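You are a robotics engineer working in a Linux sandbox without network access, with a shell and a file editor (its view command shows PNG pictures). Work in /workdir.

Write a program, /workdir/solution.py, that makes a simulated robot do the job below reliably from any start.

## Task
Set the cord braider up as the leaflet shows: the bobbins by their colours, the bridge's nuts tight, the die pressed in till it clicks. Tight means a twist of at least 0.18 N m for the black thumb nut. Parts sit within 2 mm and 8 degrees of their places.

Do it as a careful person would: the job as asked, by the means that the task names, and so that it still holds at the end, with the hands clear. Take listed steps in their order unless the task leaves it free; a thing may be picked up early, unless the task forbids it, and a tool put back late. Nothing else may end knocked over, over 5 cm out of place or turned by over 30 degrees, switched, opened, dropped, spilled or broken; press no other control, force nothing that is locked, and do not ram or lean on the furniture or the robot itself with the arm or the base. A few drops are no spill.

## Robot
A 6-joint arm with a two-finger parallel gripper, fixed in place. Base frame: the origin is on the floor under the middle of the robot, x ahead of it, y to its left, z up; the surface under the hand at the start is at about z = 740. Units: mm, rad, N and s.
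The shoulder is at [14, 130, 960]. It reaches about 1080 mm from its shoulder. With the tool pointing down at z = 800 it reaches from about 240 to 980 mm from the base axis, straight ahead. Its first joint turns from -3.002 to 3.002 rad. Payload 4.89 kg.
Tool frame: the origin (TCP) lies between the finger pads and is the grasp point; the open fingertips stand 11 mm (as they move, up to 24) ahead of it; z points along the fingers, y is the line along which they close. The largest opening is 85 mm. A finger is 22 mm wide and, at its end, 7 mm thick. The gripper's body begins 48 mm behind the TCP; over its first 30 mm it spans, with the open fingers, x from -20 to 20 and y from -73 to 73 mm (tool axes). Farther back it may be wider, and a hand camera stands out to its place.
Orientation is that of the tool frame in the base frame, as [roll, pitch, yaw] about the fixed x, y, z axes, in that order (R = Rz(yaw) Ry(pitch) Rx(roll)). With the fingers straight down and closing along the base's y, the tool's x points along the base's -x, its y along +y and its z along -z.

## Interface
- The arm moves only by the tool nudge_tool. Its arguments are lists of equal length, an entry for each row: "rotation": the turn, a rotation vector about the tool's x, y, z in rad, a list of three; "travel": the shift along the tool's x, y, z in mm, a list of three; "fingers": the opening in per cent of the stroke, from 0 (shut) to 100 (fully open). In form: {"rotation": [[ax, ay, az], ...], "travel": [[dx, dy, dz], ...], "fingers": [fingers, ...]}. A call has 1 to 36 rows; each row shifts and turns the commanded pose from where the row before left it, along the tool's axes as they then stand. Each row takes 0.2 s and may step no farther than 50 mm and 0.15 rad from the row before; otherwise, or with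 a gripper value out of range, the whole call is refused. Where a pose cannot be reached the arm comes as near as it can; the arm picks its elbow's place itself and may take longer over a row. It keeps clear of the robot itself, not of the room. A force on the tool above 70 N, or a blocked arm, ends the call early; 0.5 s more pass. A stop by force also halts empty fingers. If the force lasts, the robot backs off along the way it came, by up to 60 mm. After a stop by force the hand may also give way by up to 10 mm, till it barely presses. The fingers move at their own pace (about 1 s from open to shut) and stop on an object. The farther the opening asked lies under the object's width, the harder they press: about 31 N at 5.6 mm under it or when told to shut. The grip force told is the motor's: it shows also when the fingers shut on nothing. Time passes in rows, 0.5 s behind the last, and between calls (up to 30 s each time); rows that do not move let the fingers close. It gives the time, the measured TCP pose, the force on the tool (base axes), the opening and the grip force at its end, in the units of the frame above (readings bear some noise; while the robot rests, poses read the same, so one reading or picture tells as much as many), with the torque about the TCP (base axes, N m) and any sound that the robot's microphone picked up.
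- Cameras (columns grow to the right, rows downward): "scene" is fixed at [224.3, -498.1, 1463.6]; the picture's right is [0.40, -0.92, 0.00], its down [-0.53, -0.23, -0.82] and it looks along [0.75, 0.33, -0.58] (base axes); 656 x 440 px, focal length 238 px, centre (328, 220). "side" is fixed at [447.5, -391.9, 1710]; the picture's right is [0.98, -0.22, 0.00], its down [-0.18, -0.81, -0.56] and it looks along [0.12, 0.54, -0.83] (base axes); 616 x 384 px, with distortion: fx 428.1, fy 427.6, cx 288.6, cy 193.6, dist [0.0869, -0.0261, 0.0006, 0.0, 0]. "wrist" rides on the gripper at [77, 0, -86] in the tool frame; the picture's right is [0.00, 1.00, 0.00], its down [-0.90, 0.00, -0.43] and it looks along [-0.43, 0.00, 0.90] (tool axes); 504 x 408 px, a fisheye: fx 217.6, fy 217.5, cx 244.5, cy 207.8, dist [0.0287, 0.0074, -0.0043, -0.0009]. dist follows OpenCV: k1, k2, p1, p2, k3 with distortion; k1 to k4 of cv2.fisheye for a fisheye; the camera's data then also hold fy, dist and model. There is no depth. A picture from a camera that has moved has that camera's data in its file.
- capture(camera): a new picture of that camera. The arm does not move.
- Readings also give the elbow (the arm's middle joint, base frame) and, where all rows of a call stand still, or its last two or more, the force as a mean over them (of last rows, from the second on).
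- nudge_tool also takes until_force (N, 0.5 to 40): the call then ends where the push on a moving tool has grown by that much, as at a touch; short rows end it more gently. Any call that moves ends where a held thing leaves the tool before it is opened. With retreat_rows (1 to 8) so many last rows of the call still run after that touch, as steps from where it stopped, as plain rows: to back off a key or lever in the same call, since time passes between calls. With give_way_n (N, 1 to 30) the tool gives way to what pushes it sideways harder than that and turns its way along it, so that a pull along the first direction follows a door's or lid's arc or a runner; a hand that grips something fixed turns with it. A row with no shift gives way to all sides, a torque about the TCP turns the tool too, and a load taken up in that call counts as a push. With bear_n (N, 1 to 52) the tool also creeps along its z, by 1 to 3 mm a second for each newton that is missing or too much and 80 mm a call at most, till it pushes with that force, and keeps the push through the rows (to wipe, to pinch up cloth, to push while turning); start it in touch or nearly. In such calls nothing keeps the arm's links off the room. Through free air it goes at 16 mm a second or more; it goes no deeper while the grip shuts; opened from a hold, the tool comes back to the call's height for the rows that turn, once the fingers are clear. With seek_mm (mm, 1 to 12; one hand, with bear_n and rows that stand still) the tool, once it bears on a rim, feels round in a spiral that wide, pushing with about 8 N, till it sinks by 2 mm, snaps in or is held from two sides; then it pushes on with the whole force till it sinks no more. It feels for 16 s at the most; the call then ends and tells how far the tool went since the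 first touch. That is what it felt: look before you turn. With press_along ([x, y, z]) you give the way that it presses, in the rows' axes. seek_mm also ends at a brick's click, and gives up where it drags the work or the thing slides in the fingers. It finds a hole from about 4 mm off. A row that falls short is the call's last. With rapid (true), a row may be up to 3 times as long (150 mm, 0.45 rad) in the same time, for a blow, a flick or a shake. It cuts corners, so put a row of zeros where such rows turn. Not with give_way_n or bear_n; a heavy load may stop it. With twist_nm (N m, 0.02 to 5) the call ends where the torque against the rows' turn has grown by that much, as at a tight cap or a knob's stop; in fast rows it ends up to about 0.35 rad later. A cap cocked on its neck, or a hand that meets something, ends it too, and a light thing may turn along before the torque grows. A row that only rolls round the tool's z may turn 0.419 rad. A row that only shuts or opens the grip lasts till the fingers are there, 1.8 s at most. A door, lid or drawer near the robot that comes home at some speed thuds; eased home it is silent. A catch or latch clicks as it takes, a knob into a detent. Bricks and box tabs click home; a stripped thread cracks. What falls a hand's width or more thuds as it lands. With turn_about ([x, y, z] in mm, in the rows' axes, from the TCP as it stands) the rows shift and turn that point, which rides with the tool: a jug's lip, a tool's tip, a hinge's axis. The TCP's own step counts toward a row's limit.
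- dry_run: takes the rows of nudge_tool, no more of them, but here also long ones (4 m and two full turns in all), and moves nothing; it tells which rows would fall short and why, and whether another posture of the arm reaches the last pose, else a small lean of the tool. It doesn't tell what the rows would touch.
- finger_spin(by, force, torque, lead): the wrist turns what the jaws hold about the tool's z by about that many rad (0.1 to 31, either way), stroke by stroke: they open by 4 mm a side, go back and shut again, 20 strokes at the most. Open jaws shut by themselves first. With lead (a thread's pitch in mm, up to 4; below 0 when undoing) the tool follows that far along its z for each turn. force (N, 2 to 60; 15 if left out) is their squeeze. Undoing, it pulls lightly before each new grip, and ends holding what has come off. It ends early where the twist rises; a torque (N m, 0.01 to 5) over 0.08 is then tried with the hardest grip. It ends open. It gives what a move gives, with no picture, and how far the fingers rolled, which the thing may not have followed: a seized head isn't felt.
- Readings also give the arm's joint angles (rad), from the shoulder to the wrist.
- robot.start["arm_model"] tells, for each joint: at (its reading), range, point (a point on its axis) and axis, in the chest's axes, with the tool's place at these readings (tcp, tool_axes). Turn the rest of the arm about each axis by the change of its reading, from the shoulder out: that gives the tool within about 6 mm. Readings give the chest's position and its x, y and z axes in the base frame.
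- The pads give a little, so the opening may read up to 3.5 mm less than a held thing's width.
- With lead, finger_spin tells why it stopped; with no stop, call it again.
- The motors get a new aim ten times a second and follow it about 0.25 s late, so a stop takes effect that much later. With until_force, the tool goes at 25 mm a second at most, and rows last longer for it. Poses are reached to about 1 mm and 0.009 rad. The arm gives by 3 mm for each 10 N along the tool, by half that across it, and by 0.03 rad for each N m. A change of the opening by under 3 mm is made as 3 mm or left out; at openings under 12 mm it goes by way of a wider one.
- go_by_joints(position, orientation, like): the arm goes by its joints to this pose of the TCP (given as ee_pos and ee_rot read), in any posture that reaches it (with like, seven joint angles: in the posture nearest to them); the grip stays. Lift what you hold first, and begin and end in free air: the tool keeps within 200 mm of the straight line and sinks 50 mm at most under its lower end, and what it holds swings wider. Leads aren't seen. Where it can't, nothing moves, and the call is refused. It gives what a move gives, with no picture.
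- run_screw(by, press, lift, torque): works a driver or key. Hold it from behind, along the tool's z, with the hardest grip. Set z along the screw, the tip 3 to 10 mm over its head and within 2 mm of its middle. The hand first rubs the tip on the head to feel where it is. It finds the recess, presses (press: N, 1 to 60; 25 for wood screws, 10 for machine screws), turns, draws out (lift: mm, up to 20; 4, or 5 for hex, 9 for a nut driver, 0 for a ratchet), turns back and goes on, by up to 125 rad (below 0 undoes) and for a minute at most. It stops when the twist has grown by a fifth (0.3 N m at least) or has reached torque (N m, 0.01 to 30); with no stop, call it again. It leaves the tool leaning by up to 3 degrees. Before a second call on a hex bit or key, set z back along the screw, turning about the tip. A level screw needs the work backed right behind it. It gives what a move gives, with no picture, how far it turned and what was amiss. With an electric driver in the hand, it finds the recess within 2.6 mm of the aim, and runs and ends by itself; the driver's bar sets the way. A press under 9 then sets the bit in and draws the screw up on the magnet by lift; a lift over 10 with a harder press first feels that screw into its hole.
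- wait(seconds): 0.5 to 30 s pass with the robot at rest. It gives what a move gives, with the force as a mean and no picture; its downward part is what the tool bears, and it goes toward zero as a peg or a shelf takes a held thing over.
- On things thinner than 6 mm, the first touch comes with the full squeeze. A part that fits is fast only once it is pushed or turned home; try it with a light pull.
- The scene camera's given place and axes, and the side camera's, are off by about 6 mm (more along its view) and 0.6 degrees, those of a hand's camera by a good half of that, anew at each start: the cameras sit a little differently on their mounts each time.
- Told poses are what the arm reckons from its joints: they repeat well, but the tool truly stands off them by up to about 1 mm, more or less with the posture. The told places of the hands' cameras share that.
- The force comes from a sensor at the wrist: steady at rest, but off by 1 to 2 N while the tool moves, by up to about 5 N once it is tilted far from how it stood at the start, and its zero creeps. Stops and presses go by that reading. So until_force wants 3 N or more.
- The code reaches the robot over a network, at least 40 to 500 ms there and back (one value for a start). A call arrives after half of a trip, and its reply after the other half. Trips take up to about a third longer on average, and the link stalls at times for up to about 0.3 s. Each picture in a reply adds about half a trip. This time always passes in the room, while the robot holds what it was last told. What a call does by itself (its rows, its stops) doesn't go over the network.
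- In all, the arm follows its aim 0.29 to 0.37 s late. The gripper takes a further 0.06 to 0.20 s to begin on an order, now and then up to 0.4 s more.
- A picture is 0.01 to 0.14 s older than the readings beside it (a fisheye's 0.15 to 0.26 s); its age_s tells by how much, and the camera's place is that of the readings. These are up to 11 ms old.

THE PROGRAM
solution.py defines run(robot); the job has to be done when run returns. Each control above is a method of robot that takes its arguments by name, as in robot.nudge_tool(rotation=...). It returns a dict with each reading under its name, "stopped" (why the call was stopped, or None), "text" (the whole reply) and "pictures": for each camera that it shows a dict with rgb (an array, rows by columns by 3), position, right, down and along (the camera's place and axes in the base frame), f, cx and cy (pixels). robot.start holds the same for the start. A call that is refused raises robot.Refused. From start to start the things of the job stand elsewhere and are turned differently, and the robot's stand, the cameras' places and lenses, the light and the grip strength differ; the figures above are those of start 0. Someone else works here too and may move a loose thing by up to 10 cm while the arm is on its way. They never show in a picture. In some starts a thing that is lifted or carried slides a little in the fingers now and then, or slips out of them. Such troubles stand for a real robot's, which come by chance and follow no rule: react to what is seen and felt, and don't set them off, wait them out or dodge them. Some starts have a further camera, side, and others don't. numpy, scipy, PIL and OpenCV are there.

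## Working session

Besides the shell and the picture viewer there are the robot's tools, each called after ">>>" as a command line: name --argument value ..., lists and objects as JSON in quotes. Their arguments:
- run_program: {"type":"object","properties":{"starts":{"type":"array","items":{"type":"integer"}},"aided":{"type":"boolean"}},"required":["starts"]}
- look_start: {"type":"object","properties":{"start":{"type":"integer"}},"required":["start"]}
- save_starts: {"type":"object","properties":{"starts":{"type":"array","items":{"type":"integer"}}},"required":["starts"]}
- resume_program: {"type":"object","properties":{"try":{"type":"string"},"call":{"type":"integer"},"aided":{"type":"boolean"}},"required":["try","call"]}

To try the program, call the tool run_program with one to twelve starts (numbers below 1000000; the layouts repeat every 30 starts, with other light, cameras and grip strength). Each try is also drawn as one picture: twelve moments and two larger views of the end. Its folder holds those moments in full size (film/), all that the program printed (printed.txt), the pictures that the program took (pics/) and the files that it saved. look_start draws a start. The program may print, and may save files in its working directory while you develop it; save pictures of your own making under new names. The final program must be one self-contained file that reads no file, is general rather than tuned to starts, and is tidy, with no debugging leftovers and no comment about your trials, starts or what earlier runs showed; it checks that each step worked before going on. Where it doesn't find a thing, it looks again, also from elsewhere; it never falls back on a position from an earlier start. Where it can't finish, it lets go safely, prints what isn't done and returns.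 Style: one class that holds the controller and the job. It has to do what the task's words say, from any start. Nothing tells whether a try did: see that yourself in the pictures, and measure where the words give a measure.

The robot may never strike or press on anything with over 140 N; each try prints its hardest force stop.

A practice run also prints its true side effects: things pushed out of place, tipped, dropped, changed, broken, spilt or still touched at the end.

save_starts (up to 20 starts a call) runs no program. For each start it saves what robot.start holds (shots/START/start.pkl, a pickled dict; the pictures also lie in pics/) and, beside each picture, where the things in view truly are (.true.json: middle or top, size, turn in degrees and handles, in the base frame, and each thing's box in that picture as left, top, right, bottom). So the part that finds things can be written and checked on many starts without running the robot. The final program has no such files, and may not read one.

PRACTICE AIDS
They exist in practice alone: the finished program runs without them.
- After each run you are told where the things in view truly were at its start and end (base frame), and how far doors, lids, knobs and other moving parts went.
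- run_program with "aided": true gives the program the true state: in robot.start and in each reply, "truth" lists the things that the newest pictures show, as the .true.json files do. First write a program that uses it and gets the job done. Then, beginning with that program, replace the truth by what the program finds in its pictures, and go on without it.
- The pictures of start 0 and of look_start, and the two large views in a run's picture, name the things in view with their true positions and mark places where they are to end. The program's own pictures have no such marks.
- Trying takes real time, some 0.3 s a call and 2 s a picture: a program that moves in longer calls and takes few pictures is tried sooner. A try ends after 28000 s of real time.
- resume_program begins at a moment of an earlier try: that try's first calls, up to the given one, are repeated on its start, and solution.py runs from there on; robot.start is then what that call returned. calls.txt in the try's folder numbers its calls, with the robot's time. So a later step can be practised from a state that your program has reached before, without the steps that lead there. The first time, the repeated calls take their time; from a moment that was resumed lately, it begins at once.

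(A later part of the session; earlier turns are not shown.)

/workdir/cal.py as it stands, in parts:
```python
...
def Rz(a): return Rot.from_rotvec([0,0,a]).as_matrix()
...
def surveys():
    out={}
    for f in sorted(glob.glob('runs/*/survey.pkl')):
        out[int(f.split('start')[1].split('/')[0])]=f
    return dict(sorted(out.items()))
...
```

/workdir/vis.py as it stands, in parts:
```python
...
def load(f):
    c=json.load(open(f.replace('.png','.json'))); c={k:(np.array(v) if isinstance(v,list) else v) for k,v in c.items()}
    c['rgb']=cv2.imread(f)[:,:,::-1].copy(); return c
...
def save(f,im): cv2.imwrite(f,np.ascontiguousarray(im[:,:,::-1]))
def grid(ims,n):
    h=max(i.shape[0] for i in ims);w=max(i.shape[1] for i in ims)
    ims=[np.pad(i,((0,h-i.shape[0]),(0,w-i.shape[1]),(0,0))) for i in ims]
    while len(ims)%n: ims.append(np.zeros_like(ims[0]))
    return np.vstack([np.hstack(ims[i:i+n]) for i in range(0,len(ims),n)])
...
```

>>> run_program --starts '[14,15,16,17,18,20,21]' --aided true

```text
start 14: the program ran to its end; ended at 35 s after 24 calls; force stops 0; side effects: none; picture: runs/016_start14/film.png
truly, at the start (base frame, mm): scarlet bobbin middle [718.0, -318.0, 776.0], turned -135.0 degrees; ivory bobbin middle [576.0, -195.0, 768.0], turned -175.0 degrees; navy bobbin middle [849.0, -405.0, 776.0], turned 19.0 degrees; lemon bobbin middle [715.0, -392.0, 768.0], turned -39.0 degrees; ivory bobbin middle [790.0, -478.0, 768.0], turned 28.0 degrees; scarlet bobbin middle [804.0, -243.0, 768.0], turned -44.0 degrees; lemon bobbin middle [689.0, -159.0, 768.0], turned -148.0 degrees; navy bobbin middle [458.0, -309.0, 768.0], turned -161.0 degrees; die bridge middle [459.0, -627.0, 762.0], turned -45.0 degrees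; black thumb nut middle [333.0, -561.0, 755.0], turned 149.0 degrees; black thumb nut middle [295.0, -632.0, 747.0], turned -134.0 degrees; braiding die middle [426.0, -735.0, 749.0], turned -85.0 degrees
truly, at the end (base frame, mm): scarlet bobbin middle [718.0, -318.0, 776.0], turned -135.0 degrees; ivory bobbin middle [576.0, -195.0, 768.0], turned -175.0 degrees; navy bobbin middle [849.0, -405.0, 776.0], turned 19.0 degrees; lemon bobbin middle [715.0, -392.0, 768.0], turned -39.0 degrees; ivory bobbin middle [790.0, -478.0, 768.0], turned 28.0 degrees; scarlet bobbin middle [804.0, -243.0, 768.0], turned -44.0 degrees; lemon bobbin middle [689.0, -159.0, 768.0], turned -148.0 degrees; navy bobbin middle [458.0, -309.0, 768.0], turned -161.0 degrees; die bridge middle [459.0, -627.0, 762.0], turned -45.0 degrees; black thumb nut middle [333.0, -561.0, 755.0], turned 149.0 degrees; black thumb nut middle [295.0, -632.0, 747.0], turned -134.0 degrees; braiding die middle [426.0, -735.0, 749.0], turned -85.0 degrees; braider leaflet middle [804.0, -662.0, 873.0], turned -135.0 degrees; bridge board middle [440.0, -646.0, 749.0], turned -135.0 degrees; pinion spindle middle [324.0, -755.0, 775.0], turned -135.0 degrees; drive gear middle [352.0, -861.0, 786.0], turned -135.0 degrees
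[0.7, 0.7, 0.3, 1.4, 1.2, 1.2, 1.1, 1.3]

start 15: the program ran to its end; ended at 36 s after 24 calls; force stops 0; side effects: none; picture: runs/016_start15/film.png
truly, at the start (base frame, mm): scarlet bobbin middle [212.0, 754.0, 776.0], turned -45.0 degrees; ivory bobbin middle [115.0, 633.0, 768.0], turned 72.0 degrees; navy bobbin middle [213.0, 921.0, 755.0], turned 45.0 degrees; lemon bobbin middle [286.0, 825.0, 776.0], turned 53.0 degrees; ivory bobbin middle [271.0, 947.0, 768.0], turned -52.0 degrees; scarlet bobbin middle [213.0, 845.0, 776.0], turned -45.0 degrees; lemon bobbin middle [158.0, 888.0, 768.0], turned -26.0 degrees; navy bobbin middle [245.0, 514.0, 768.0], turned 16.0 degrees; die bridge middle [522.0, 476.0, 762.0], turned 27.0 degrees; black thumb nut middle [478.0, 400.0, 755.0], turned 51.0 degrees; black thumb nut middle [544.0, 427.0, 755.0], turned 24.0 degrees; braiding die middle [598.0, 452.0, 760.0], turned -63.0 degrees; brass bush middle [571.0, 281.0, 754.0], turned -45.0 degrees; brass bush middle [610.0, 243.0, 754.0], turned -45.0 degrees; pinion spindle middle [649.0, 359.0, 775.0], turned -45.0 degrees; pinion spindle middle [688.0, 320.0, 775.0], turned -45.0 degrees
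truly, at the end (base frame, mm): scarlet bobbin middle [212.0, 754.0, 776.0], turned -45.0 degrees; ivory bobbin middle [115.0, 633.0, 768.0], turned 72.0 degrees; navy bobbin middle [213.0, 921.0, 755.0], turned 45.0 degrees; lemon bobbin middle [286.0, 825.0, 776.0], turned 53.0 degrees; ivory bobbin middle [271.0, 947.0, 768.0], turned -52.0 degrees; scarlet bobbin middle [213.0, 845.0, 776.0], turned -45.0 degrees; lemon bobbin middle [158.0, 888.0, 768.0], turned -26.0 degrees; navy bobbin middle [245.0, 514.0, 768.0], turned 16.0 degrees; die bridge middle [522.0, 476.0, 762.0], turned 27.0 degrees; black thumb nut middle [478.0, 400.0, 755.0], turned 51.0 degrees; black thumb nut middle [544.0, 427.0, 755.0], turned 24.0 degrees; braiding die middle [598.0, 452.0, 760.0], turned -63.0 degrees; braider leaflet middle [577.0, 783.0, 873.0], turned -46.0 degrees; bridge board middle [535.0, 452.0, 749.0], turned -63.0 degrees; pinion spindle middle [649.0, 359.0, 775.0], turned -45.0 degrees; drive gear middle [755.0, 387.0, 786.0], turned -45.0 degrees
[0.6, 1.3, 1.3, 1.5, 1.2, 1.6, 1.6, 2.1]

start 16: the program ran to its end; ended at 37 s after 24 calls; force stops 0; side effects: none; picture: runs/016_start16/film.png
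truly, at the start (base frame, mm): scarlet bobbin middle [623.0, 105.0, 768.0], turned -65.0 degrees; ivory bobbin middle [646.0, 338.0, 776.0], turned 2.0 degrees; navy bobbin middle [866.0, 360.0, 776.0], turned -92.0 degrees; lemon bobbin middle [832.0, 243.0, 755.0], turned 178.0 degrees; ivory bobbin middle [901.0, 167.0, 768.0], turned 55.0 degrees; scarlet bobbin middle [795.0, 388.0, 776.0], turned -12.0 degrees; lemon bobbin middle [772.0, 290.0, 776.0], turned 16.0 degrees; navy bobbin middle [527.0, 128.0, 768.0], turned 92.0 degrees; die bridge middle [676.0, -114.0, 762.0], turned 7.0 degrees; black thumb nut middle [632.0, -247.0, 747.0], turned -147.0 degrees; black thumb nut middle [638.0, -169.0, 755.0], turned 63.0 degrees; braiding die middle [784.0, -186.0, 749.0], turned -100.0 degrees
truly, at the end (base frame, mm): scarlet bobbin middle [623.0, 105.0, 768.0], turned -65.0 degrees; ivory bobbin middle [646.0, 338.0, 776.0], turned 2.0 degrees; navy bobbin middle [866.0, 360.0, 776.0], turned -92.0 degrees; lemon bobbin middle [832.0, 243.0, 755.0], turned 178.0 degrees; ivory bobbin middle [901.0, 167.0, 768.0], turned 55.0 degrees; scarlet bobbin middle [795.0, 388.0, 776.0], turned -12.0 degrees; lemon bobbin middle [772.0, 290.0, 776.0], turned 16.0 degrees; navy bobbin middle [527.0, 128.0, 768.0], turned 92.0 degrees; die bridge middle [676.0, -114.0, 762.0], turned 7.0 degrees; black thumb nut middle [632.0, -247.0, 747.0], turned -147.0 degrees; black thumb nut middle [638.0, -169.0, 755.0], turned 63.0 degrees; braiding die middle [784.0, -186.0, 749.0], turned -100.0 degrees; braider leaflet middle [1035.0, 92.0, 873.0], turned -90.0 degrees; bridge board middle [679.0, -141.0, 749.0], turned -83.0 degrees; pinion spindle middle [763.0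, -305.0, 775.0], turned -90.0 degrees; drive gear middle [858.0, -360.0, 786.0], turned -90.0 degrees
[0.7, 1.2, 0.8, 1.4, 1.0, 0.7, 1.4, 1.5]

start 17: the program ran to its end; ended at 31 s after 24 calls; force stops 0; side effects: none; picture: runs/016_start17/film.png
truly, at the start (base frame, mm): scarlet bobbin middle [301.0, 783.0, 776.0], turned -143.0 degrees; ivory bobbin middle [194.0, 783.0, 776.0], turned 63.0 degrees; navy bobbin middle [354.0, 906.0, 776.0], turned 153.0 degrees; lemon bobbin middle [367.0, 760.0, 768.0], turned 4.0 degrees; ivory bobbin middle [397.0, 836.0, 776.0], turned 39.0 degrees; scarlet bobbin middle [256.0, 896.0, 755.0], turned -128.0 degrees; lemon bobbin middle [207.0, 859.0, 768.0], turned -150.0 degrees; navy bobbin middle [205.0, 717.0, 776.0], turned 74.0 degrees; die bridge middle [591.0, 495.0, 762.0], turned 45.0 degrees; black thumb nut middle [446.0, 441.0, 747.0], turned 3.0 degrees; black thumb nut middle [619.0, 404.0, 751.0], turned -37.0 degrees; braiding die middle [708.0, 469.0, 749.0], turned 116.0 degrees
truly, at the end (base frame, mm): scarlet bobbin middle [301.0, 783.0, 776.0], turned -143.0 degrees; ivory bobbin middle [194.0, 783.0, 776.0], turned 63.0 degrees; navy bobbin middle [354.0, 906.0, 776.0], turned 153.0 degrees; lemon bobbin middle [367.0, 760.0, 768.0], turned 4.0 degrees; ivory bobbin middle [397.0, 836.0, 776.0], turned 39.0 degrees; scarlet bobbin middle [256.0, 896.0, 755.0], turned -128.0 degrees; lemon bobbin middle [207.0, 859.0, 768.0], turned -150.0 degrees; navy bobbin middle [205.0, 717.0, 776.0], turned 74.0 degrees; die bridge middle [591.0, 495.0, 762.0], turned 45.0 degrees; black thumb nut middle [446.0, 441.0, 747.0], turned 3.0 degrees; black thumb nut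 middle [619.0, 404.0, 751.0], turned -37.0 degrees; braiding die middle [708.0, 469.0, 749.0], turned 116.0 degrees; braider leaflet middle [635.0, 813.0, 873.0], turned -44.0 degrees; bridge board middle [610.0, 476.0, 749.0], turned -45.0 degrees; pinion spindle middle [720.0, 359.0, 775.0], turned -45.0 degrees; drive gear middle [826.0, 387.0, 786.0], turned -45.0 degrees
[1.1, 0.6, 1.1, 1.0, 0.6, 0.9, 1.2, 0.7]

start 18: the program ran to its end; ended at 40 s after 24 calls; force stops 0; side effects: none; picture: runs/016_start18/film.png
truly, at the start (base frame, mm): scarlet bobbin middle [275.0, 682.0, 771.0], turned 5.0 degrees; ivory bobbin middle [104.0, 672.0, 755.0], turned 138.0 degrees; navy bobbin middle [340.0, 974.0, 768.0], turned -30.0 degrees; lemon bobbin middle [340.0, 729.0, 768.0], turned -118.0 degrees; ivory bobbin middle [344.0, 836.0, 776.0], turned -94.0 degrees; scarlet bobbin middle [248.0, 810.0, 776.0], turned -45.0 degrees; lemon bobbin middle [202.0, 764.0, 776.0], turned -45.0 degrees; navy bobbin middle [274.0, 470.0, 768.0], turned 77.0 degrees; die bridge middle [551.0, 463.0, 762.0], turned 52.0 degrees; black thumb nut middle [419.0, 313.0, 747.0], turned 3.0 degrees; black thumb nut middle [591.0, 432.0, 755.0], turned 161.0 degrees; braiding die middle [707.0, 496.0, 751.0], turned 53.0 degrees
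truly, at the end (base frame, mm): scarlet bobbin middle [275.0, 682.0, 771.0], turned 5.0 degrees; ivory bobbin middle [104.0, 672.0, 755.0], turned 138.0 degrees; navy bobbin middle [340.0, 974.0, 768.0], turned -30.0 degrees; lemon bobbin middle [340.0, 729.0, 768.0], turned -118.0 degrees; ivory bobbin middle [344.0, 836.0, 776.0], turned -94.0 degrees; scarlet bobbin middle [248.0, 810.0, 776.0], turned -45.0 degrees; lemon bobbin middle [202.0, 764.0, 776.0], turned -45.0 degrees; navy bobbin middle [274.0, 470.0, 768.0], turned 77.0 degrees; die bridge middle [551.0, 463.0, 762.0], turned 52.0 degrees; black thumb nut middle [419.0, 313.0, 747.0], turned 3.0 degrees; black thumb nut middle [591.0, 432.0, 755.0], turned 161.0 degrees; braiding die middle [707.0, 496.0, 751.0], turned 53.0 degrees; braider leaflet middle [611.0, 783.0, 873.0], turned -44.0 degrees; bridge board middle [572.0, 446.0, 749.0], turned -38.0 degrees; pinion spindle middle [684.0, 324.0, 775.0], turned -45.0 degrees; drive gear middle [791.0, 352.0, 786.0], turned -45.0 degrees
[0.5, 0.5, 0.4, 1.4, 0.5, 0.2, 1.0, 0.4]

start 20: the program ran to its end; ended at 36 s after 24 calls; force stops 0; side effects: none; picture: runs/016_start20/film.png
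truly, at the start (base frame, mm): scarlet bobbin middle [674.0, 466.0, 776.0], turned 8.0 degrees; ivory bobbin middle [479.0, 460.0, 768.0], turned -167.0 degrees; navy bobbin middle [831.0, 564.0, 776.0], turned 12.0 degrees; lemon bobbin middle [743.0, 463.0, 776.0], turned 153.0 degrees; ivory bobbin middle [829.0, 432.0, 771.0], turned 72.0 degrees; scarlet bobbin middle [739.0, 596.0, 768.0], turned 57.0 degrees; lemon bobbin middle [635.0, 615.0, 768.0], turned 86.0 degrees; navy bobbin middle [539.0, 346.0, 768.0], turned 19.0 degrees; die bridge middle [722.0, 88.0, 762.0], turned 0.0 degrees; black thumb nut middle [474.0, 29.0, 747.0], turned 66.0 degrees; black thumb nut middle [739.0, -13.0, 747.0], turned -170.0 degrees; braiding die middle [778.0, 32.0, 760.0], turned -90.0 degrees
truly, at the end (base frame, mm): scarlet bobbin middle [674.0, 466.0, 776.0], turned 8.0 degrees; ivory bobbin middle [479.0, 460.0, 768.0], turned -167.0 degrees; navy bobbin middle [831.0, 564.0, 776.0], turned 12.0 degrees; lemon bobbin middle [743.0, 463.0, 776.0], turned 153.0 degrees; ivory bobbin middle [829.0, 432.0, 771.0], turned 72.0 degrees; scarlet bobbin middle [739.0, 596.0, 768.0], turned 57.0 degrees; lemon bobbin middle [635.0, 615.0, 768.0], turned 86.0 degrees; navy bobbin middle [539.0, 346.0, 768.0], turned 19.0 degrees; die bridge middle [722.0, 88.0, 762.0], turned 0.0 degrees; black thumb nut middle [474.0, 29.0, 747.0], turned 66.0 degrees; black thumb nut middle [739.0, -13.0, 747.0], turned -170.0 degrees; braiding die middle [778.0, 32.0, 760.0], turned -90.0 degrees; braider leaflet middle [989.0, 283.0, 873.0], turned -91.0 degrees; bridge board middle [722.0, 61.0, 749.0], turned -90.0 degrees; pinion spindle middle [713.0, -105.0, 775.0],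 turned -90.0 degrees; drive gear middle [808.0, -160.0, 786.0], turned -90.0 degrees
[0.8, 0.3, 0.6, 0.9, 1.2, 0.9, 0.8, 1.1]

start 21: the program ran to its end; ended at 33 s after 24 calls; force stops 0; side effects: none; picture: runs/016_start21/film.png
truly, at the start (base frame, mm): scarlet bobbin middle [730.0, 286.0, 768.0], turned -51.0 degrees; ivory bobbin middle [621.0, 420.0, 776.0], turned -60.0 degrees; navy bobbin middle [922.0, 369.0, 768.0], turned -81.0 degrees; lemon bobbin middle [746.0, 358.0, 776.0], turned 2.0 degrees; ivory bobbin middle [792.0, 281.0, 770.0], turned 134.0 degrees; scarlet bobbin middle [701.0, 452.0, 768.0], turned -18.0 degrees; lemon bobbin middle [683.0, 397.0, 776.0], turned -90.0 degrees; navy bobbin middle [598.0, 322.0, 776.0], turned -86.0 degrees; die bridge middle [718.0, -68.0, 762.0], turned 0.0 degrees; black thumb nut middle [500.0, -86.0, 747.0], turned -149.0 degrees; black thumb nut middle [673.0, -132.0, 755.0], turned 32.0 degrees; braiding die middle [862.0, -159.0, 749.0], turned 36.0 degrees
truly, at the end (base frame, mm): scarlet bobbin middle [730.0, 286.0, 768.0], turned -51.0 degrees; ivory bobbin middle [621.0, 420.0, 776.0], turned -60.0 degrees; navy bobbin middle [922.0, 369.0, 768.0], turned -81.0 degrees; lemon bobbin middle [746.0, 358.0, 776.0], turned 2.0 degrees; ivory bobbin middle [792.0, 281.0, 770.0], turned 134.0 degrees; scarlet bobbin middle [701.0, 452.0, 768.0], turned -18.0 degrees; lemon bobbin middle [683.0, 397.0, 776.0], turned -90.0 degrees; navy bobbin middle [598.0, 322.0, 776.0], turned -86.0 degrees; die bridge middle [718.0, -68.0, 762.0], turned 0.0 degrees; black thumb nut middle [500.0, -86.0, 747.0], turned -149.0 degrees; black thumb nut middle [673.0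, -132.0, 755.0], turned 32.0 degrees; braiding die middle [862.0, -159.0, 749.0], turned 36.0 degrees; braider leaflet middle [984.0, 100.0, 873.0], turned -91.0 degrees; bridge board middle [718.0, -95.0, 749.0], turned -90.0 degrees; pinion spindle middle [713.0, -255.0, 775.0], turned -90.0 degrees; drive gear middle [808.0, -310.0, 786.0], turned -90.0 degrees
[0.5, 0.6, 1.3, 1.1, 1.7, 1.4, 1.8, 1.8]
```

>>> run_program --starts '[22,23,24,25,26,27,29]' --aided true

```text
start 22: the program ran to its end; ended at 35 s after 24 calls; force stops 0; side effects: none; picture: runs/017_start22/film.png
truly, at the start (base frame, mm): scarlet bobbin middle [354.0, 754.0, 776.0], turned -45.0 degrees; ivory bobbin middle [288.0, 752.0, 776.0], turned 44.0 degrees; navy bobbin middle [368.0, 972.0, 768.0], turned -94.0 degrees; lemon bobbin middle [400.0, 800.0, 776.0], turned -45.0 degrees; ivory bobbin middle [474.0, 858.0, 776.0], turned 92.0 degrees; scarlet bobbin middle [380.0, 858.0, 776.0], turned -122.0 degrees; lemon bobbin middle [247.0, 814.0, 768.0], turned 64.0 degrees; navy bobbin middle [267.0, 543.0, 768.0], turned 50.0 degrees; die bridge middle [662.0, 492.0, 762.0], turned 51.0 degrees; black thumb nut middle [646.0, 337.0, 749.0], turned -63.0 degrees; black thumb nut middle [758.0, 418.0, 747.0], turned 33.0 degrees; braiding die middle [803.0, 518.0, 750.0], turned -113.0 degrees
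truly, at the end (base frame, mm): scarlet bobbin middle [354.0, 754.0, 776.0], turned -45.0 degrees; ivory bobbin middle [288.0, 752.0, 776.0], turned 44.0 degrees; navy bobbin middle [368.0, 972.0, 768.0], turned -94.0 degrees; lemon bobbin middle [400.0, 800.0, 776.0], turned -45.0 degrees; ivory bobbin middle [474.0, 858.0, 776.0], turned 92.0 degrees; scarlet bobbin middle [380.0, 858.0, 776.0], turned -122.0 degrees; lemon bobbin middle [247.0, 814.0, 768.0], turned 64.0 degrees; navy bobbin middle [267.0, 543.0, 768.0], turned 50.0 degrees; die bridge middle [662.0, 492.0, 762.0], turned 51.0 degrees; black thumb nut middle [646.0, 337.0, 749.0], turned -63.0 degrees; black thumb nut middle [758.0, 418.0, 747.0], turned 33.0 degrees; braiding die middle [803.0, 518.0, 750.0], turned -113.0 degrees; braider leaflet middle [710.0, 816.0, 873.0], turned -45.0 degrees; bridge board middle [683.0, 475.0, 749.0], turned -39.0 degrees; pinion spindle middle [791.0, 359.0, 775.0], turned -45.0 degrees; drive gear middle [897.0, 387.0, 786.0], turned -45.0 degrees
[1.0, 1.0, 2.2, 1.5, 1.5, 1.2, 1.6, 2.2]

start 23: the program ran to its end; ended at 29 s after 24 calls; force stops 0; side effects: none; picture: runs/017_start23/film.png
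truly, at the start (base frame, mm): scarlet bobbin middle [649.0, 271.0, 776.0], turned -59.0 degrees; ivory bobbin middle [593.0, 356.0, 776.0], turned 49.0 degrees; navy bobbin middle [761.0, 401.0, 755.0], turned 0.0 degrees; lemon bobbin middle [730.0, 291.0, 776.0], turned 112.0 degrees; ivory bobbin middle [794.0, 217.0, 768.0], turned 102.0 degrees; scarlet bobbin middle [698.0, 347.0, 776.0], turned -90.0 degrees; lemon bobbin middle [682.0, 408.0, 768.0], turned -61.0 degrees; navy bobbin middle [476.0, 153.0, 768.0], turned 159.0 degrees; die bridge middle [669.0, -108.0, 762.0], turned -3.0 degrees; black thumb nut middle [517.0, -173.0, 750.0], turned 157.0 degrees; black thumb nut middle [611.0, -163.0, 755.0], turned 132.0 degrees; braiding die middle [768.0, -222.0, 749.0], turned -8.0 degrees; bridge board middle [668.0, -135.0, 749.0], turned -93.0 degrees
truly, at the end (base frame, mm): scarlet bobbin middle [649.0, 271.0, 776.0], turned -59.0 degrees; ivory bobbin middle [593.0, 356.0, 776.0], turned 49.0 degrees; navy bobbin middle [761.0, 401.0, 755.0], turned 0.0 degrees; lemon bobbin middle [730.0, 291.0, 776.0], turned 112.0 degrees; ivory bobbin middle [794.0, 217.0, 768.0], turned 102.0 degrees; scarlet bobbin middle [698.0, 347.0, 776.0], turned -90.0 degrees; lemon bobbin middle [682.0, 408.0, 768.0], turned -61.0 degrees; navy bobbin middle [476.0, 153.0, 768.0], turned 159.0 degrees; die bridge middle [669.0, -108.0, 762.0], turned -3.0 degrees; black thumb nut middle [517.0, -173.0, 750.0], turned 157.0 degrees; black thumb nut middle [611.0, -163.0, 755.0], turned 132.0 degrees; braiding die middle [768.0, -222.0, 749.0], turned -8.0 degrees; braider leaflet middle [929.0, 18.0, 873.0], turned -90.0 degrees; bridge board middle [668.0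, -135.0, 749.0], turned -93.0 degrees; pinion spindle middle [663.0, -305.0, 775.0], turned -90.0 degrees; drive gear middle [758.0, -360.0, 786.0], turned -90.0 degrees
[0.8, 0.7, 1.0, 1.5, 1.2, 1.1, 0.9, 1.0]

start 24: the program ran to its end; ended at 33 s after 24 calls; force stops 0; side effects: none; picture: runs/017_start24/film.png
truly, at the start (base frame, mm): scarlet bobbin middle [258.0, 608.0, 768.0], turned 25.0 degrees; ivory bobbin middle [27.0, 717.0, 768.0], turned -86.0 degrees; navy bobbin middle [238.0, 952.0, 776.0], turned -10.0 degrees; lemon bobbin middle [232.0, 874.0, 776.0], turned 98.0 degrees; ivory bobbin middle [318.0, 929.0, 776.0], turned 170.0 degrees; scarlet bobbin middle [192.0, 914.0, 776.0], turned 43.0 degrees; lemon bobbin middle [144.0, 871.0, 776.0], turned 120.0 degrees; navy bobbin middle [224.0, 678.0, 768.0], turned 137.0 degrees; die bridge middle [520.0, 566.0, 762.0], turned 45.0 degrees; black thumb nut middle [458.0, 350.0, 747.0], turned -124.0 degrees; black thumb nut middle [594.0, 492.0, 747.0], turned -178.0 degrees; braiding die middle [668.0, 541.0, 749.0], turned -29.0 degrees; brass bush middle [571.0, 352.0, 754.0], turned -45.0 degrees
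truly, at the end (base frame, mm): scarlet bobbin middle [258.0, 608.0, 768.0], turned 25.0 degrees; ivory bobbin middle [27.0, 717.0, 768.0], turned -86.0 degrees; navy bobbin middle [238.0, 952.0, 776.0], turned -10.0 degrees; lemon bobbin middle [232.0, 874.0, 776.0], turned 98.0 degrees; ivory bobbin middle [318.0, 929.0, 776.0], turned 170.0 degrees; scarlet bobbin middle [192.0, 914.0, 776.0], turned 43.0 degrees; lemon bobbin middle [144.0, 871.0, 776.0], turned 120.0 degrees; navy bobbin middle [224.0, 678.0, 768.0], turned 137.0 degrees; die bridge middle [520.0, 566.0, 762.0], turned 45.0 degrees; black thumb nut middle [458.0, 350.0, 747.0], turned -124.0 degrees; black thumb nut middle [594.0, 492.0, 747.0], turned -178.0 degrees; braiding die middle [668.0, 541.0, 749.0], turned -29.0 degrees; braider leaflet middle [564.0, 907.0, 873.0], turned -45.0 degrees; bridge board middle [540.0, 547.0, 749.0], turned -45.0 degrees; pinion spindle middle [649.0, 430.0, 775.0], turned -45.0 degrees; drive gear middle [755.0, 458.0, 786.0], turned -45.0 degrees
[0.4, 0.8, 14.9, 0.6, 1.7, 1.6, 0.8, 1.5]

start 25: the program ran to its end; ended at 35 s after 24 calls; force stops 0; side effects: none; picture: runs/017_start25/film.png
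truly, at the start (base frame, mm): scarlet bobbin middle [260.0, 649.0, 776.0], turned 156.0 degrees; ivory bobbin middle [157.0, 620.0, 755.0], turned 133.0 degrees; navy bobbin middle [302.0, 844.0, 776.0], turned -97.0 degrees; lemon bobbin middle [339.0, 750.0, 776.0], turned 103.0 degrees; ivory bobbin middle [390.0, 802.0, 776.0], turned -20.0 degrees; scarlet bobbin middle [275.0, 789.0, 776.0], turned -45.0 degrees; lemon bobbin middle [229.0, 743.0, 776.0], turned -45.0 degrees; navy bobbin middle [281.0, 504.0, 768.0], turned 105.0 degrees; die bridge middle [582.0, 407.0, 762.0], turned 44.0 degrees; black thumb nut middle [580.0, 249.0, 747.0], turned -39.0 degrees; black thumb nut middle [640.0, 301.0, 747.0], turned -6.0 degrees; braiding die middle [726.0, 368.0, 749.0], turned 24.0 degrees
truly, at the end (base frame, mm): scarlet bobbin middle [260.0, 649.0, 776.0], turned 156.0 degrees; ivory bobbin middle [157.0, 620.0, 755.0], turned 133.0 degrees; navy bobbin middle [302.0, 844.0, 776.0], turned -97.0 degrees; lemon bobbin middle [339.0, 750.0, 776.0], turned 103.0 degrees; ivory bobbin middle [390.0, 802.0, 776.0], turned -20.0 degrees; scarlet bobbin middle [275.0, 789.0, 776.0], turned -45.0 degrees; lemon bobbin middle [229.0, 743.0, 776.0], turned -45.0 degrees; navy bobbin middle [281.0, 504.0, 768.0], turned 105.0 degrees; die bridge middle [582.0, 407.0, 762.0], turned 44.0 degrees; black thumb nut middle [580.0, 249.0, 747.0], turned -39.0 degrees; black thumb nut middle [640.0, 301.0, 747.0], turned -6.0 degrees; braiding die middle [726.0, 368.0, 749.0], turned 24.0 degrees; braider leaflet middle [691.0, 664.0, 873.0], turned -47.0 degrees; bridge board middle [601.0, 388.0, 749.0], turned -46.0 degrees; pinion spindle middle [720.0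, 288.0, 775.0], turned -45.0 degrees; drive gear middle [826.0, 317.0, 786.0], turned -45.0 degrees
[0.6, 0.4, 0.5, 0.9, 0.6, 0.7, 1.1, 1.2]

start 26: the program ran to its end; ended at 36 s after 24 calls; force stops 0; side effects: none; picture: runs/017_start26/film.png
truly, at the start (base frame, mm): scarlet bobbin middle [651.0, 291.0, 772.0], turned -45.0 degrees; ivory bobbin middle [584.0, 477.0, 768.0], turned 12.0 degrees; navy bobbin middle [798.0, 460.0, 755.0], turned -177.0 degrees; lemon bobbin middle [748.0, 333.0, 776.0], turned -90.0 degrees; ivory bobbin middle [819.0, 279.0, 770.0], turned -15.0 degrees; scarlet bobbin middle [748.0, 397.0, 776.0], turned -90.0 degrees; lemon bobbin middle [717.0, 461.0, 768.0], turned -122.0 degrees; navy bobbin middle [512.0, 310.0, 768.0], turned 39.0 degrees; die bridge middle [724.0, -60.0, 762.0], turned 2.0 degrees; black thumb nut middle [565.0, -123.0, 747.0], turned -131.0 degrees; black thumb nut middle [685.0, -174.0, 747.0], turned -11.0 degrees; braiding die middle [844.0, -96.0, 757.0], turned -56.0 degrees; bobbin board middle [715.0, 365.0, 751.0], turned -90.0 degrees
truly, at the end (base frame, mm): scarlet bobbin middle [651.0, 291.0, 772.0], turned -45.0 degrees; ivory bobbin middle [584.0, 477.0, 768.0], turned 12.0 degrees; navy bobbin middle [798.0, 460.0, 755.0], turned -177.0 degrees; lemon bobbin middle [748.0, 333.0, 776.0], turned -90.0 degrees; ivory bobbin middle [819.0, 279.0, 770.0], turned -15.0 degrees; scarlet bobbin middle [748.0, 397.0, 776.0], turned -90.0 degrees; lemon bobbin middle [717.0, 461.0, 768.0], turned -122.0 degrees; navy bobbin middle [512.0, 310.0, 768.0], turned 39.0 degrees; die bridge middle [724.0, -60.0, 762.0], turned 2.0 degrees; black thumb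 nut middle [565.0, -123.0, 747.0], turned -131.0 degrees; black thumb nut middle [685.0, -174.0, 747.0], turned -11.0 degrees; braiding die middle [844.0, -96.0, 757.0], turned -56.0 degrees; braider leaflet middle [979.0, 125.0, 873.0], turned -90.0 degrees; bridge board middle [724.0, -87.0, 749.0], turned -88.0 degrees; pinion spindle middle [713.0, -255.0, 775.0], turned -90.0 degrees; drive gear middle [808.0, -310.0, 786.0], turned -90.0 degrees
[0.5, 1.0, 0.9, 1.7, 1.0, 0.8, 1.0, 0.9]

start 27: the program ran to its end; ended at 30 s after 24 calls; force stops 0; side effects: none; picture: runs/017_start27/film.png
truly, at the start (base frame, mm): scarlet bobbin middle [141.0, 754.0, 776.0], turned -45.0 degrees; ivory bobbin middle [-2.0, 782.0, 755.0], turned 74.0 degrees; navy bobbin middle [245.0, 939.0, 755.0], turned -37.0 degrees; lemon bobbin middle [199.0, 779.0, 776.0], turned -86.0 degrees; ivory bobbin middle [351.0, 776.0, 768.0], turned -29.0 degrees; scarlet bobbin middle [142.0, 865.0, 776.0], turned -22.0 degrees; lemon bobbin middle [52.0, 820.0, 768.0], turned -156.0 degrees; navy bobbin middle [48.0, 636.0, 768.0], turned 49.0 degrees; die bridge middle [450.0, 495.0, 762.0], turned 45.0 degrees; black thumb nut middle [258.0, 279.0, 747.0], turned -50.0 degrees; black thumb nut middle [521.0, 398.0, 747.0], turned -142.0 degrees; braiding die middle [558.0, 428.0, 749.0], turned -65.0 degrees; bridge board middle [469.0, 476.0, 749.0], turned -45.0 degrees; pinion spindle middle [578.0, 359.0, 775.0], turned -45.0 degrees; brass bush middle [501.0, 281.0, 754.0], turned -45.0 degrees
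truly, at the end (base frame, mm): scarlet bobbin middle [141.0, 754.0, 776.0], turned -45.0 degrees; ivory bobbin middle [-2.0, 782.0, 755.0], turned 74.0 degrees; navy bobbin middle [245.0, 939.0, 755.0], turned -37.0 degrees; lemon bobbin middle [199.0, 779.0, 776.0], turned -86.0 degrees; ivory bobbin middle [351.0, 776.0, 768.0], turned -29.0 degrees; scarlet bobbin middle [142.0, 865.0, 776.0], turned -22.0 degrees; lemon bobbin middle [52.0, 820.0, 768.0], turned -156.0 degrees; navy bobbin middle [48.0, 636.0, 768.0], turned 49.0 degrees; die bridge middle [450.0, 495.0, 762.0], turned 45.0 degrees; black thumb nut middle [258.0, 279.0, 747.0], turned -50.0 degrees; black thumb nut middle [521.0, 398.0, 747.0], turned -142.0 degrees; braiding die middle [558.0, 428.0, 749.0], turned -65.0 degrees; braider leaflet middle [510.0, 816.0, 873.0], turned -46.0 degrees; bridge board middle [469.0, 476.0, 749.0], turned -45.0 degrees; pinion spindle middle [578.0, 359.0, 775.0], turned -45.0 degrees; drive gear middle [684.0, 387.0, 786.0], turned -45.0 degrees
[0.8, 0.6, 0.6, 1.6, 1.2, 1.1, 0.7, 0.7]

start 29: the program ran to its end; ended at 35 s after 24 calls; force stops 0; side effects: none; picture: runs/017_start29/film.png
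truly, at the start (base frame, mm): scarlet bobbin middle [194.0, 732.0, 768.0], turned 125.0 degrees; ivory bobbin middle [-20.0, 729.0, 768.0], turned 111.0 degrees; navy bobbin middle [224.0, 882.0, 776.0], turned 179.0 degrees; lemon bobbin middle [179.0, 822.0, 776.0], turned -50.0 degrees; ivory bobbin middle [313.0, 814.0, 768.0], turned -28.0 degrees; scarlet bobbin middle [138.0, 871.0, 776.0], turned -50.0 degrees; lemon bobbin middle [72.0, 837.0, 776.0], turned 51.0 degrees; navy bobbin middle [72.0, 646.0, 768.0], turned 12.0 degrees; die bridge middle [437.0, 475.0, 762.0], turned 43.0 degrees; black thumb nut middle [384.0, 346.0, 755.0], turned 133.0 degrees; black thumb nut middle [532.0, 400.0, 747.0], turned 113.0 degrees; braiding die middle [610.0, 475.0, 749.0], turned 0.0 degrees; brass bush middle [501.0, 281.0, 754.0], turned -45.0 degrees; pinion spindle middle [578.0, 359.0, 775.0], turned -45.0 degrees; bridge board middle [455.0, 455.0, 749.0], turned -47.0 degrees; brass bush middle [540.0, 243.0, 754.0], turned -45.0 degrees
truly, at the end (base frame, mm): scarlet bobbin middle [194.0, 732.0, 768.0], turned 125.0 degrees; ivory bobbin middle [-20.0, 729.0, 768.0], turned 111.0 degrees; navy bobbin middle [224.0, 882.0, 776.0], turned 179.0 degrees; lemon bobbin middle [179.0, 822.0, 776.0], turned -50.0 degrees; ivory bobbin middle [313.0, 814.0, 768.0], turned -28.0 degrees; scarlet bobbin middle [138.0, 871.0, 776.0], turned -50.0 degrees; lemon bobbin middle [72.0, 837.0, 776.0], turned 51.0 degrees; navy bobbin middle [72.0, 646.0, 768.0], turned 12.0 degrees; die bridge middle [437.0, 475.0, 762.0], turned 43.0 degrees; black thumb nut middle [384.0, 346.0, 755.0], turned 133.0 degrees; black thumb nut middle [532.0, 400.0, 747.0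], turned 113.0 degrees; braiding die middle [610.0, 475.0, 749.0], turned 0.0 degrees; braider leaflet middle [498.0, 816.0, 873.0], turned -45.0 degrees; bridge board middle [455.0, 455.0, 749.0], turned -47.0 degrees; pinion spindle middle [578.0, 359.0, 775.0], turned -45.0 degrees; drive gear middle [684.0, 387.0, 786.0], turned -45.0 degrees
[0.4, 0.7, 0.7, 1.3, 0.9, 0.4, 0.2, 0.6]
```

```bash
cd /workdir && python cal.py 2>&1 | tail -31 && cat > show.py <<'E'
import sys,pickle
from cal import *
s=int(sys.argv[1]); d=pickle.load(open(surveys()[s],'rb'))
save('v/s.png',grid([c['rgb'][::-1,::-1] for c in d['views']],3))
E
python show.py 19
```

```text
0 [717.96 124.68 780.12] 0.02 [ 0.58 -3.02 -6.77 -2.04 -0.43 -0.85] [0.42 0.24 0.22 0.45 0.33 0.36 0.51 0.4 ] 0.19
1 [419.56 595.37 780.15] 45.03 [ 0.97 -1.06  0.71 -0.13 -0.51  0.44] [0.55 0.44 0.36 0.53 0.5  0.4  0.54 0.38] 0.18
2 [ 666.26 -489.69  779.72] -45.06 [ 2.79 -0.13 10.05 -0.26 -0.04 -1.07] [0.26 0.22 0.23 0.27 0.28 0.18 0.28 0.2 ] 0.21
3 [454.43 631.73 779.94] 45.04 [ 2.3   2.95 -3.93 -0.9   0.68 -1.48] [0.44 0.28 0.26 0.45 0.39 0.31 0.35 0.35] 0.3
4 [382.04 562.31 779.58] 45.06 [-0.99  0.25 -2.84 -0.43  0.38  0.36] [0.54 0.42 0.34 0.5  0.45 0.38 0.51 0.36] 0.24
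5 [312.79 632.58 779.91] 44.99 [ 5.28  0.7  -4.63 -1.17 -0.47 -0.3 ] [0.46 0.26 0.27 0.48 0.41 0.37 0.43 0.38] 0.22
6 [716.86 226.31 780.44] -0.01 [ 0.01  1.67  2.56 -0.59 -0.65 -0.39] [0.59 0.45 0.34 0.49 0.48 0.37 0.57 0.35] 0.22
7 [488.66 524.96 780.29] 45.09 [ 4.2   0.11 -0.82 -0.64 -0.54 -1.65] [0.61 0.36 0.34 0.56 0.52 0.41 0.58 0.41] 0.31
8 [766.81 174.17 781.77] -0.0 [-1.23 -0.62  3.23 -1.04  1.84 -0.57] [0.48 0.28 0.25 0.35 0.42 0.39 0.48 0.3 ] 0.25
9 [816.93 174.65 779.56] -0.0 [ 0.39 -2.06 -0.58  0.58 -0.4   0.31] [0.56 0.47 0.36 0.58 0.46 0.45 0.54 0.4 ] 0.23
10 [719.37 125.78 780.35] 0.02 [ 0.78 -0.59 -4.31 -0.44  0.8  -1.58] [0.5  0.37 0.32 0.54 0.46 0.38 0.52 0.4 ] 0.24
11 [489.36 597.69 780.57] 45.11 [ 2.1   3.47 -3.51 -0.49 -1.26  0.24] [0.52 0.3  0.27 0.46 0.45 0.41 0.46 0.37] 0.29
12 [419.5  594.94 780.31] 44.99 [-1.26  1.3  -0.09  0.14 -0.39  0.26] [0.59 0.44 0.35 0.4  0.53 0.44 0.58 0.38] 0.31
13 [717.61 224.82 780.48] -0.02 [-3.29  1.88  1.11 -1.45  1.16 -0.16] [0.58 0.44 0.34 0.49 0.5  0.36 0.53 0.4 ] 0.23
14 [ 596.4  -490.64  779.75] -45.01 [ 1.39  2.01 -7.23  0.39  1.19 -0.08] [0.39 0.32 0.27 0.34 0.35 0.21 0.35 0.25] 0.26
15 [385.42 632.6  779.85] 45.02 [-1.06 -2.7   5.31  1.05  0.17 -0.37] [0.35 0.28 0.25 0.4  0.3  0.28 0.24 0.26] 0.25
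16 [765.5   74.93 780.4 ] -0.06 [ 3.77  1.84 -7.55 -0.21  0.23 -0.36] [0.36 0.27 0.24 0.36 0.35 0.28 0.32 0.29] 0.36
17 [454.02 632.54 780.41] 45.07 [-1.44 -0.58  3.61 -0.66  0.36 -2.23] [0.51 0.41 0.33 0.44 0.42 0.34 0.5  0.29] 0.23
18 [420.44 596.33 780.16] 44.97 [ 1.39 -2.19 -5.11  0.38  0.03 -1.15] [0.57 0.39 0.33 0.5  0.46 0.43 0.57 0.41] 0.27
19 [818.99  74.99 780.11] 0.02 [ 2.98  1.17 -1.69  0.44 -0.01  0.25] [0.54 0.32 0.28 0.48 0.45 0.39 0.57 0.42] 0.32
20 [718.18 275.15 780.68] 0.0 [ 2.11 -1.72  1.15 -0.81  0.01  0.34] [0.55 0.41 0.35 0.49 0.46 0.4  0.55 0.37] 0.3
21 [715.83 124.89 779.2 ] 0.04 [ 2.29 -3.1  -0.67 -1.2  -1.25 -0.98] [0.58 0.35 0.34 0.56 0.52 0.42 0.6  0.4 ] 0.32
22 [525.74 630.41 780.57] 44.96 [ 0.63  0.89  1.3  -0.33  0.04  0.19] [0.58 0.41 0.36 0.53 0.48 0.42 0.59 0.39] 0.31
23 [667.27  75.16 780.19] -0.0 [-0.48 -1.    4.07 -0.73  0.12  0.49] [0.49 0.35 0.31 0.43 0.38 0.41 0.49 0.3 ] 0.25
24 [384.52 701.67 780.49] 44.98 [ 1.29 -0.08  3.28 -0.67  0.43 -0.88] [0.53 0.37 0.35 0.47 0.45 0.36 0.53 0.34] 0.25
25 [454.82 560.16 780.21] 45.01 [-1.04 -1.25  1.66 -0.06  0.2  -0.55] [0.56 0.42 0.34 0.53 0.45 0.42 0.54 0.35] 0.3
26 [717.28 124.44 780.61] -0.02 [ 1.74  2.39 -0.7   0.83 -0.14 -0.59] [0.6  0.41 0.35 0.52 0.47 0.44 0.56 0.4 ] 0.26
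27 [314.37 631.74 780.4 ] 44.96 [ 3.2   1.5  -1.55  1.43  0.51  0.42] [0.6  0.41 0.36 0.49 0.49 0.4  0.56 0.39] 0.27
28 [817.67 175.5  780.02] 0.02 [ 0.21  3.38 -3.05 -1.17  0.45 -0.61] [0.47 0.34 0.34 0.5  0.41 0.33 0.38 0.36] 0.23
29 [313.   630.37 780.67] 45.0 [ 0.46 -0.38 -3.85 -0.29  0.73  0.81] [0.54 0.45 0.38 0.55 0.45 0.38 0.53 0.39] 0.27
0.16933870315551758
```

View /workdir/v/s.png

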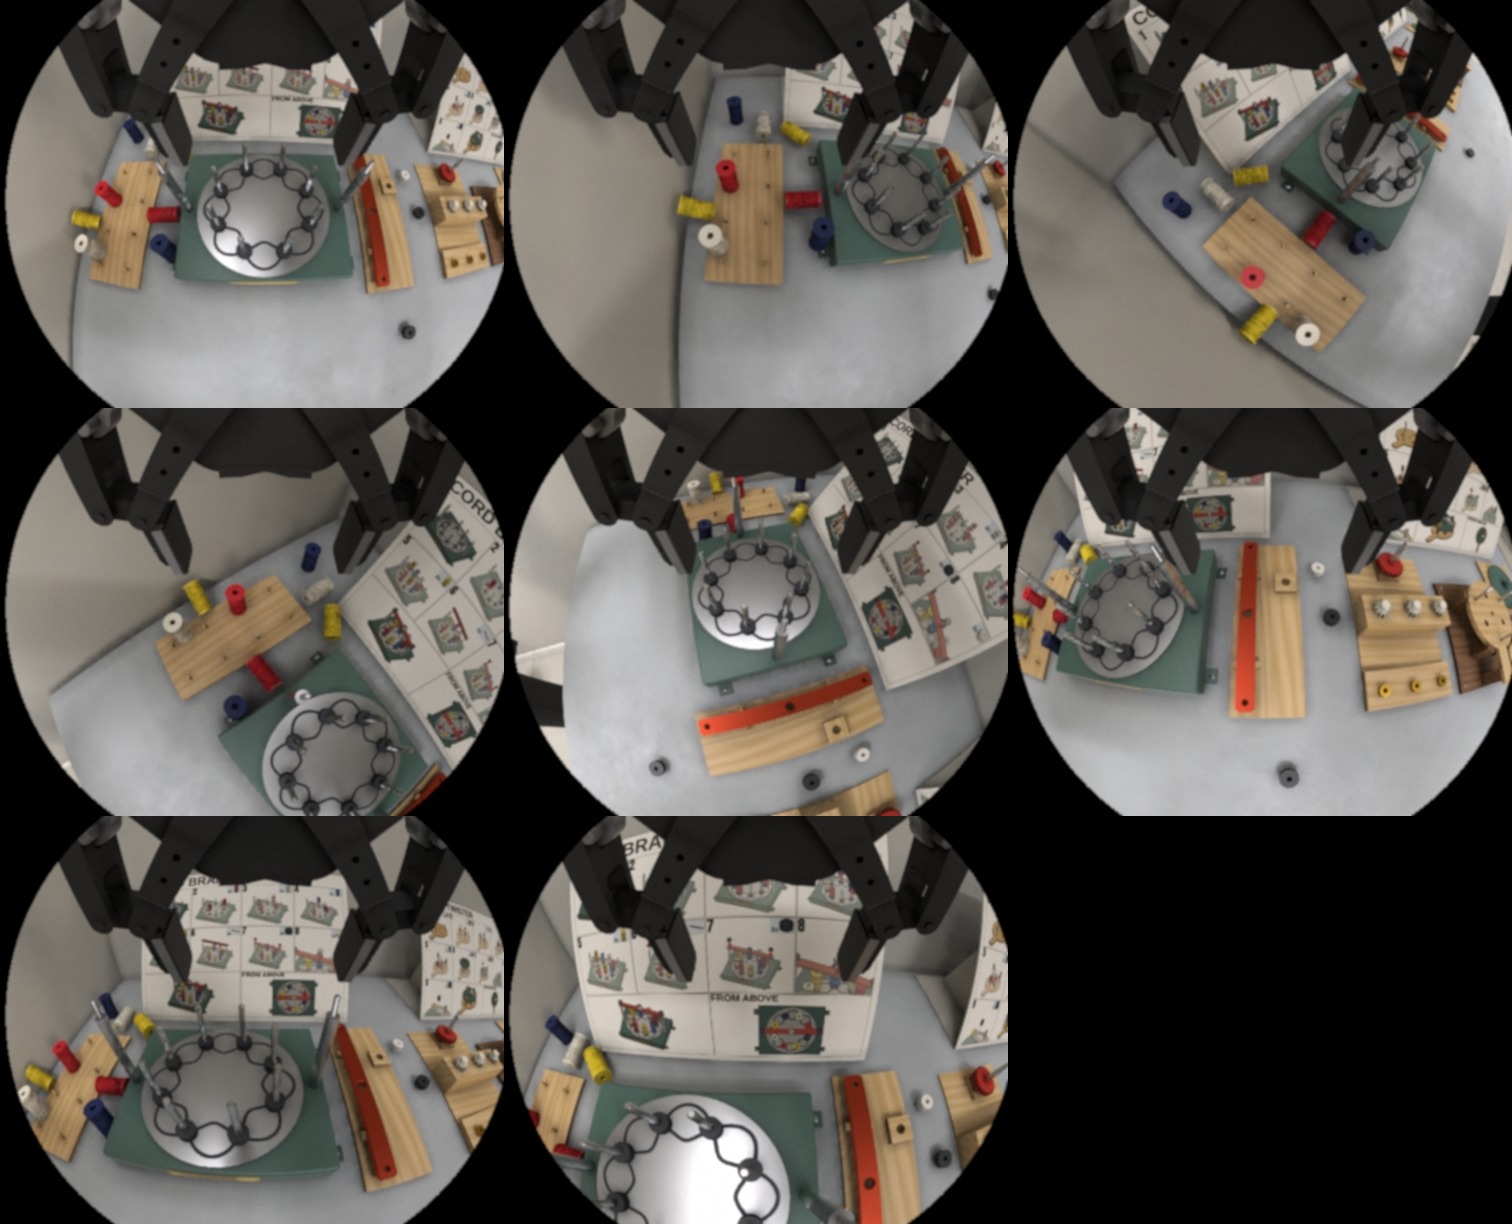

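```bash
cd /workdir && cat > tl.py <<'E'
from cal import *
X=pickle.load(open('calib.pkl','rb'))
for s,f in surveys().items():
    d=pickle.load(open(f,'rb')); x=X[s]; out=[]
    for t in d['truth']:
        n=t['name']
        if t['name'].split()[-1] in('bobbin','nut','die') and t['name'].split()[0] in ('scarlet','ivory','navy','lemon','black','braiding') and t['tilt']>1:
            p=Rz(-x[3])@(np.array(t['centre'])-[x[0],x[1],0]); out.append(f"{n.split()[0][:3]}({p[0]:.0f},{p[1]:.0f},{p[2]:.0f})T{t['tilt']}")
    print(s,' '.join(out))
E
python tl.py; python - <<'E'
import pickle
d=pickle.load(open('/workdir/runs/014_start19/survey.pkl','rb'))
for t in d['truth'][:14]: print(t)
print({k:(v if k!='rgb' else v.shape) for k,v in d['views'][0].items()})
E
```

```text
0 bra(19,-242,759)T90
1 nav(133,315,755)T90 lem(33,154,771)T21 bla(-49,-274,751)T48
2 sca(34,328,755)T90 lem(-37,333,755)T90 bla(-53,-277,751)T45
3 ivo(94,162,771)T18 nav(-141,155,755)T90 bra(21,-281,750)T50
4 
5 sca(-55,325,755)T90 bla(-148,-310,752)T51
6 nav(-86,159,771)T42 bla(-85,-272,751)T43 bra(-14,-286,751)T90
7 lem(3,159,770)T46 ivo(90,157,770)T12
8 bla(-161,-292,750)T40
9 lem(61,154,770)T7 ivo(138,250,755)T90
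10 nav(95,336,772)T25 bla(-199,-273,751)T47
11 ivo(84,161,770)T8
12 lem(16,158,771)T37 ivo(133,155,755)T90 sca(9,332,755)T90 bra(76,-280,750)T50
13 lem(18,157,771)T37 bla(-97,-321,751)T42
14 
15 nav(82,326,755)T90
16 lem(66,168,755)T90 bra(19,-261,749)T5
17 sca(47,326,755)T90 bla(-45,-278,751)T44
18 sca(-42,163,771)T19 ivo(-170,277,755)T90 bra(132,-274,751)T90
19 sca(-3,174,755)T90 lem(141,173,755)T90 ivo(161,236,755)T90 lem(-23,343,766)T62 nav(-68,153,770)T9
20 ivo(111,157,771)T36
21 ivo(76,156,770)T10
22 bla(-122,-293,749)T15 bra(117,-275,750)T50
23 nav(94,326,755)T90 bla(-150,-248,750)T40
24 
25 ivo(-168,253,755)T90
26 sca(-66,167,772)T25 nav(81,336,755)T90 ivo(102,155,770)T9
27 ivo(-118,330,755)T90 nav(168,266,755)T90
28 ivo(110,162,771)T18 bla(-121,-279,749)T15
29 
{'name': 'scarlet bobbin', 'centre': [816.0, 249.0, 755.0], 'size': [30.0, 30.0, 56.0], 'yaw': 3.0, 'tilt': 90, 'foot_top_z': [736.0, 773.0]}
{'name': 'ivory bobbin', 'centre': [742.0, 381.0, 776.0], 'size': [30.0, 30.0, 56.0], 'yaw': -175.0, 'tilt': 0, 'foot_top_z': [748.0, 804.0]}
{'name': 'navy bobbin', 'centre': [1013.0, 369.0, 768.0], 'size': [30.0, 30.0, 56.0], 'yaw': -57.0, 'tilt': 0, 'foot_top_z': [740.0, 796.0]}
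{'name': 'lemon bobbin', 'centre': [960.0, 248.0, 755.0], 'size': [30.0, 30.0, 56.0], 'yaw': -43.0, 'tilt': 90, 'foot_top_z': [734.0, 776.0]}
{'name': 'ivory bobbin', 'centre': [980.0, 311.0, 755.0], 'size': [30.0, 30.0, 56.0], 'yaw': -92.0, 'tilt': 90, 'foot_top_z': [733.0, 776.0]}
{'name': 'scarlet bobbin', 'centre': [846.0, 368.0, 776.0], 'size': [30.0, 30.0, 56.0], 'yaw': -92.0, 'tilt': 0, 'foot_top_z': [748.0, 804.0]}
{'name': 'lemon bobbin', 'centre': [796.0, 418.0, 766.0], 'size': [30.0, 30.0, 56.0], 'yaw': 171.0, 'tilt': 62, 'foot_top_z': [736.0, 796.0]}
{'name': 'navy bobbin', 'centre': [751.0, 228.0, 770.0], 'size': [30.0, 30.0, 56.0], 'yaw': 164.0, 'tilt': 9, 'foot_top_z': [739.0, 801.0]}
{'name': 'die bridge', 'centre': [818.0, -118.0, 762.0], 'size': [264.0, 24.0, 8.0], 'yaw': 0.0, 'tilt': 0, 'foot_top_z': [758.0, 766.0]}
{'name': 'black thumb nut', 'centre': [597.0, -172.0, 747.0], 'size': [26.0, 26.0, 14.0], 'yaw': 141.0, 'tilt': 0, 'foot_top_z': [740.0, 754.0]}
{'name': 'black thumb nut', 'centre': [818.0, -241.0, 747.0], 'size': [26.0, 26.0, 14.0], 'yaw': 5.0, 'tilt': 0, 'foot_top_z': [740.0, 754.0]}
{'name': 'braiding die', 'centre': [902.0, -228.0, 749.0], 'size': [22.0, 22.0, 18.0], 'yaw': -127.0, 'tilt': 0, 'foot_top_z': [740.0, 758.0]}
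{'name': 'bridge board', 'centre': [818.0, -145.0, 749.0], 'size': [100.0, 280.0, 18.0], 'yaw': -90.0, 'tilt': 0, 'foot_top_z': [740.0, 758.0]}
{'name': 'braider leaflet', 'centre': [1082.0, 57.0, 873.0], 'size': [420.0, 193.0, 265.0], 'yaw': -92.0, 'tilt': 0, 'foot_top_z': [740.0, 1005.0]}
{'position': array([ 686. ,   79.4, 1090. ]), 'right': array([-1.e-04,  1.e+00,  3.e-04]), 'down': array([ 9.024e-01, -1.000e-04,  4.307e-01]), 'along': array([ 4.307e-01,  3.000e-04, -9.024e-01]), 'f': 217.6, 'cx': 244.5, 'cy': 207.8, 'fy': 217.5, 'dist': array([ 0.0287,  0.0074, -0.0043, -0.0009]), 'model': 'fisheye', 'age_s': 0.242, 'rgb': (408, 504, 3), 'ee_pos': [762.0, 79.1, 1003.9], 'ee_rot': [3.142, 0.0, 3.141]}
```

```bash
cd /workdir && cat > show2.py <<'E'
import sys,pickle
from cal import *
X=pickle.load(open('calib.pkl','rb'))
ims=[]
for s,f in surveys().items():
    d=pickle.load(open(f,'rb')); c=d['views'][5]
    im=c['rgb'][::-1,::-1][120:400,110:410].copy(); cv2.putText(im,str(s),(2,275),0,.6,(255,0,255),1); ims.append(im)
save('v/s.png',grid(ims,6))
E
python show2.py
```

```text
(no output)
```

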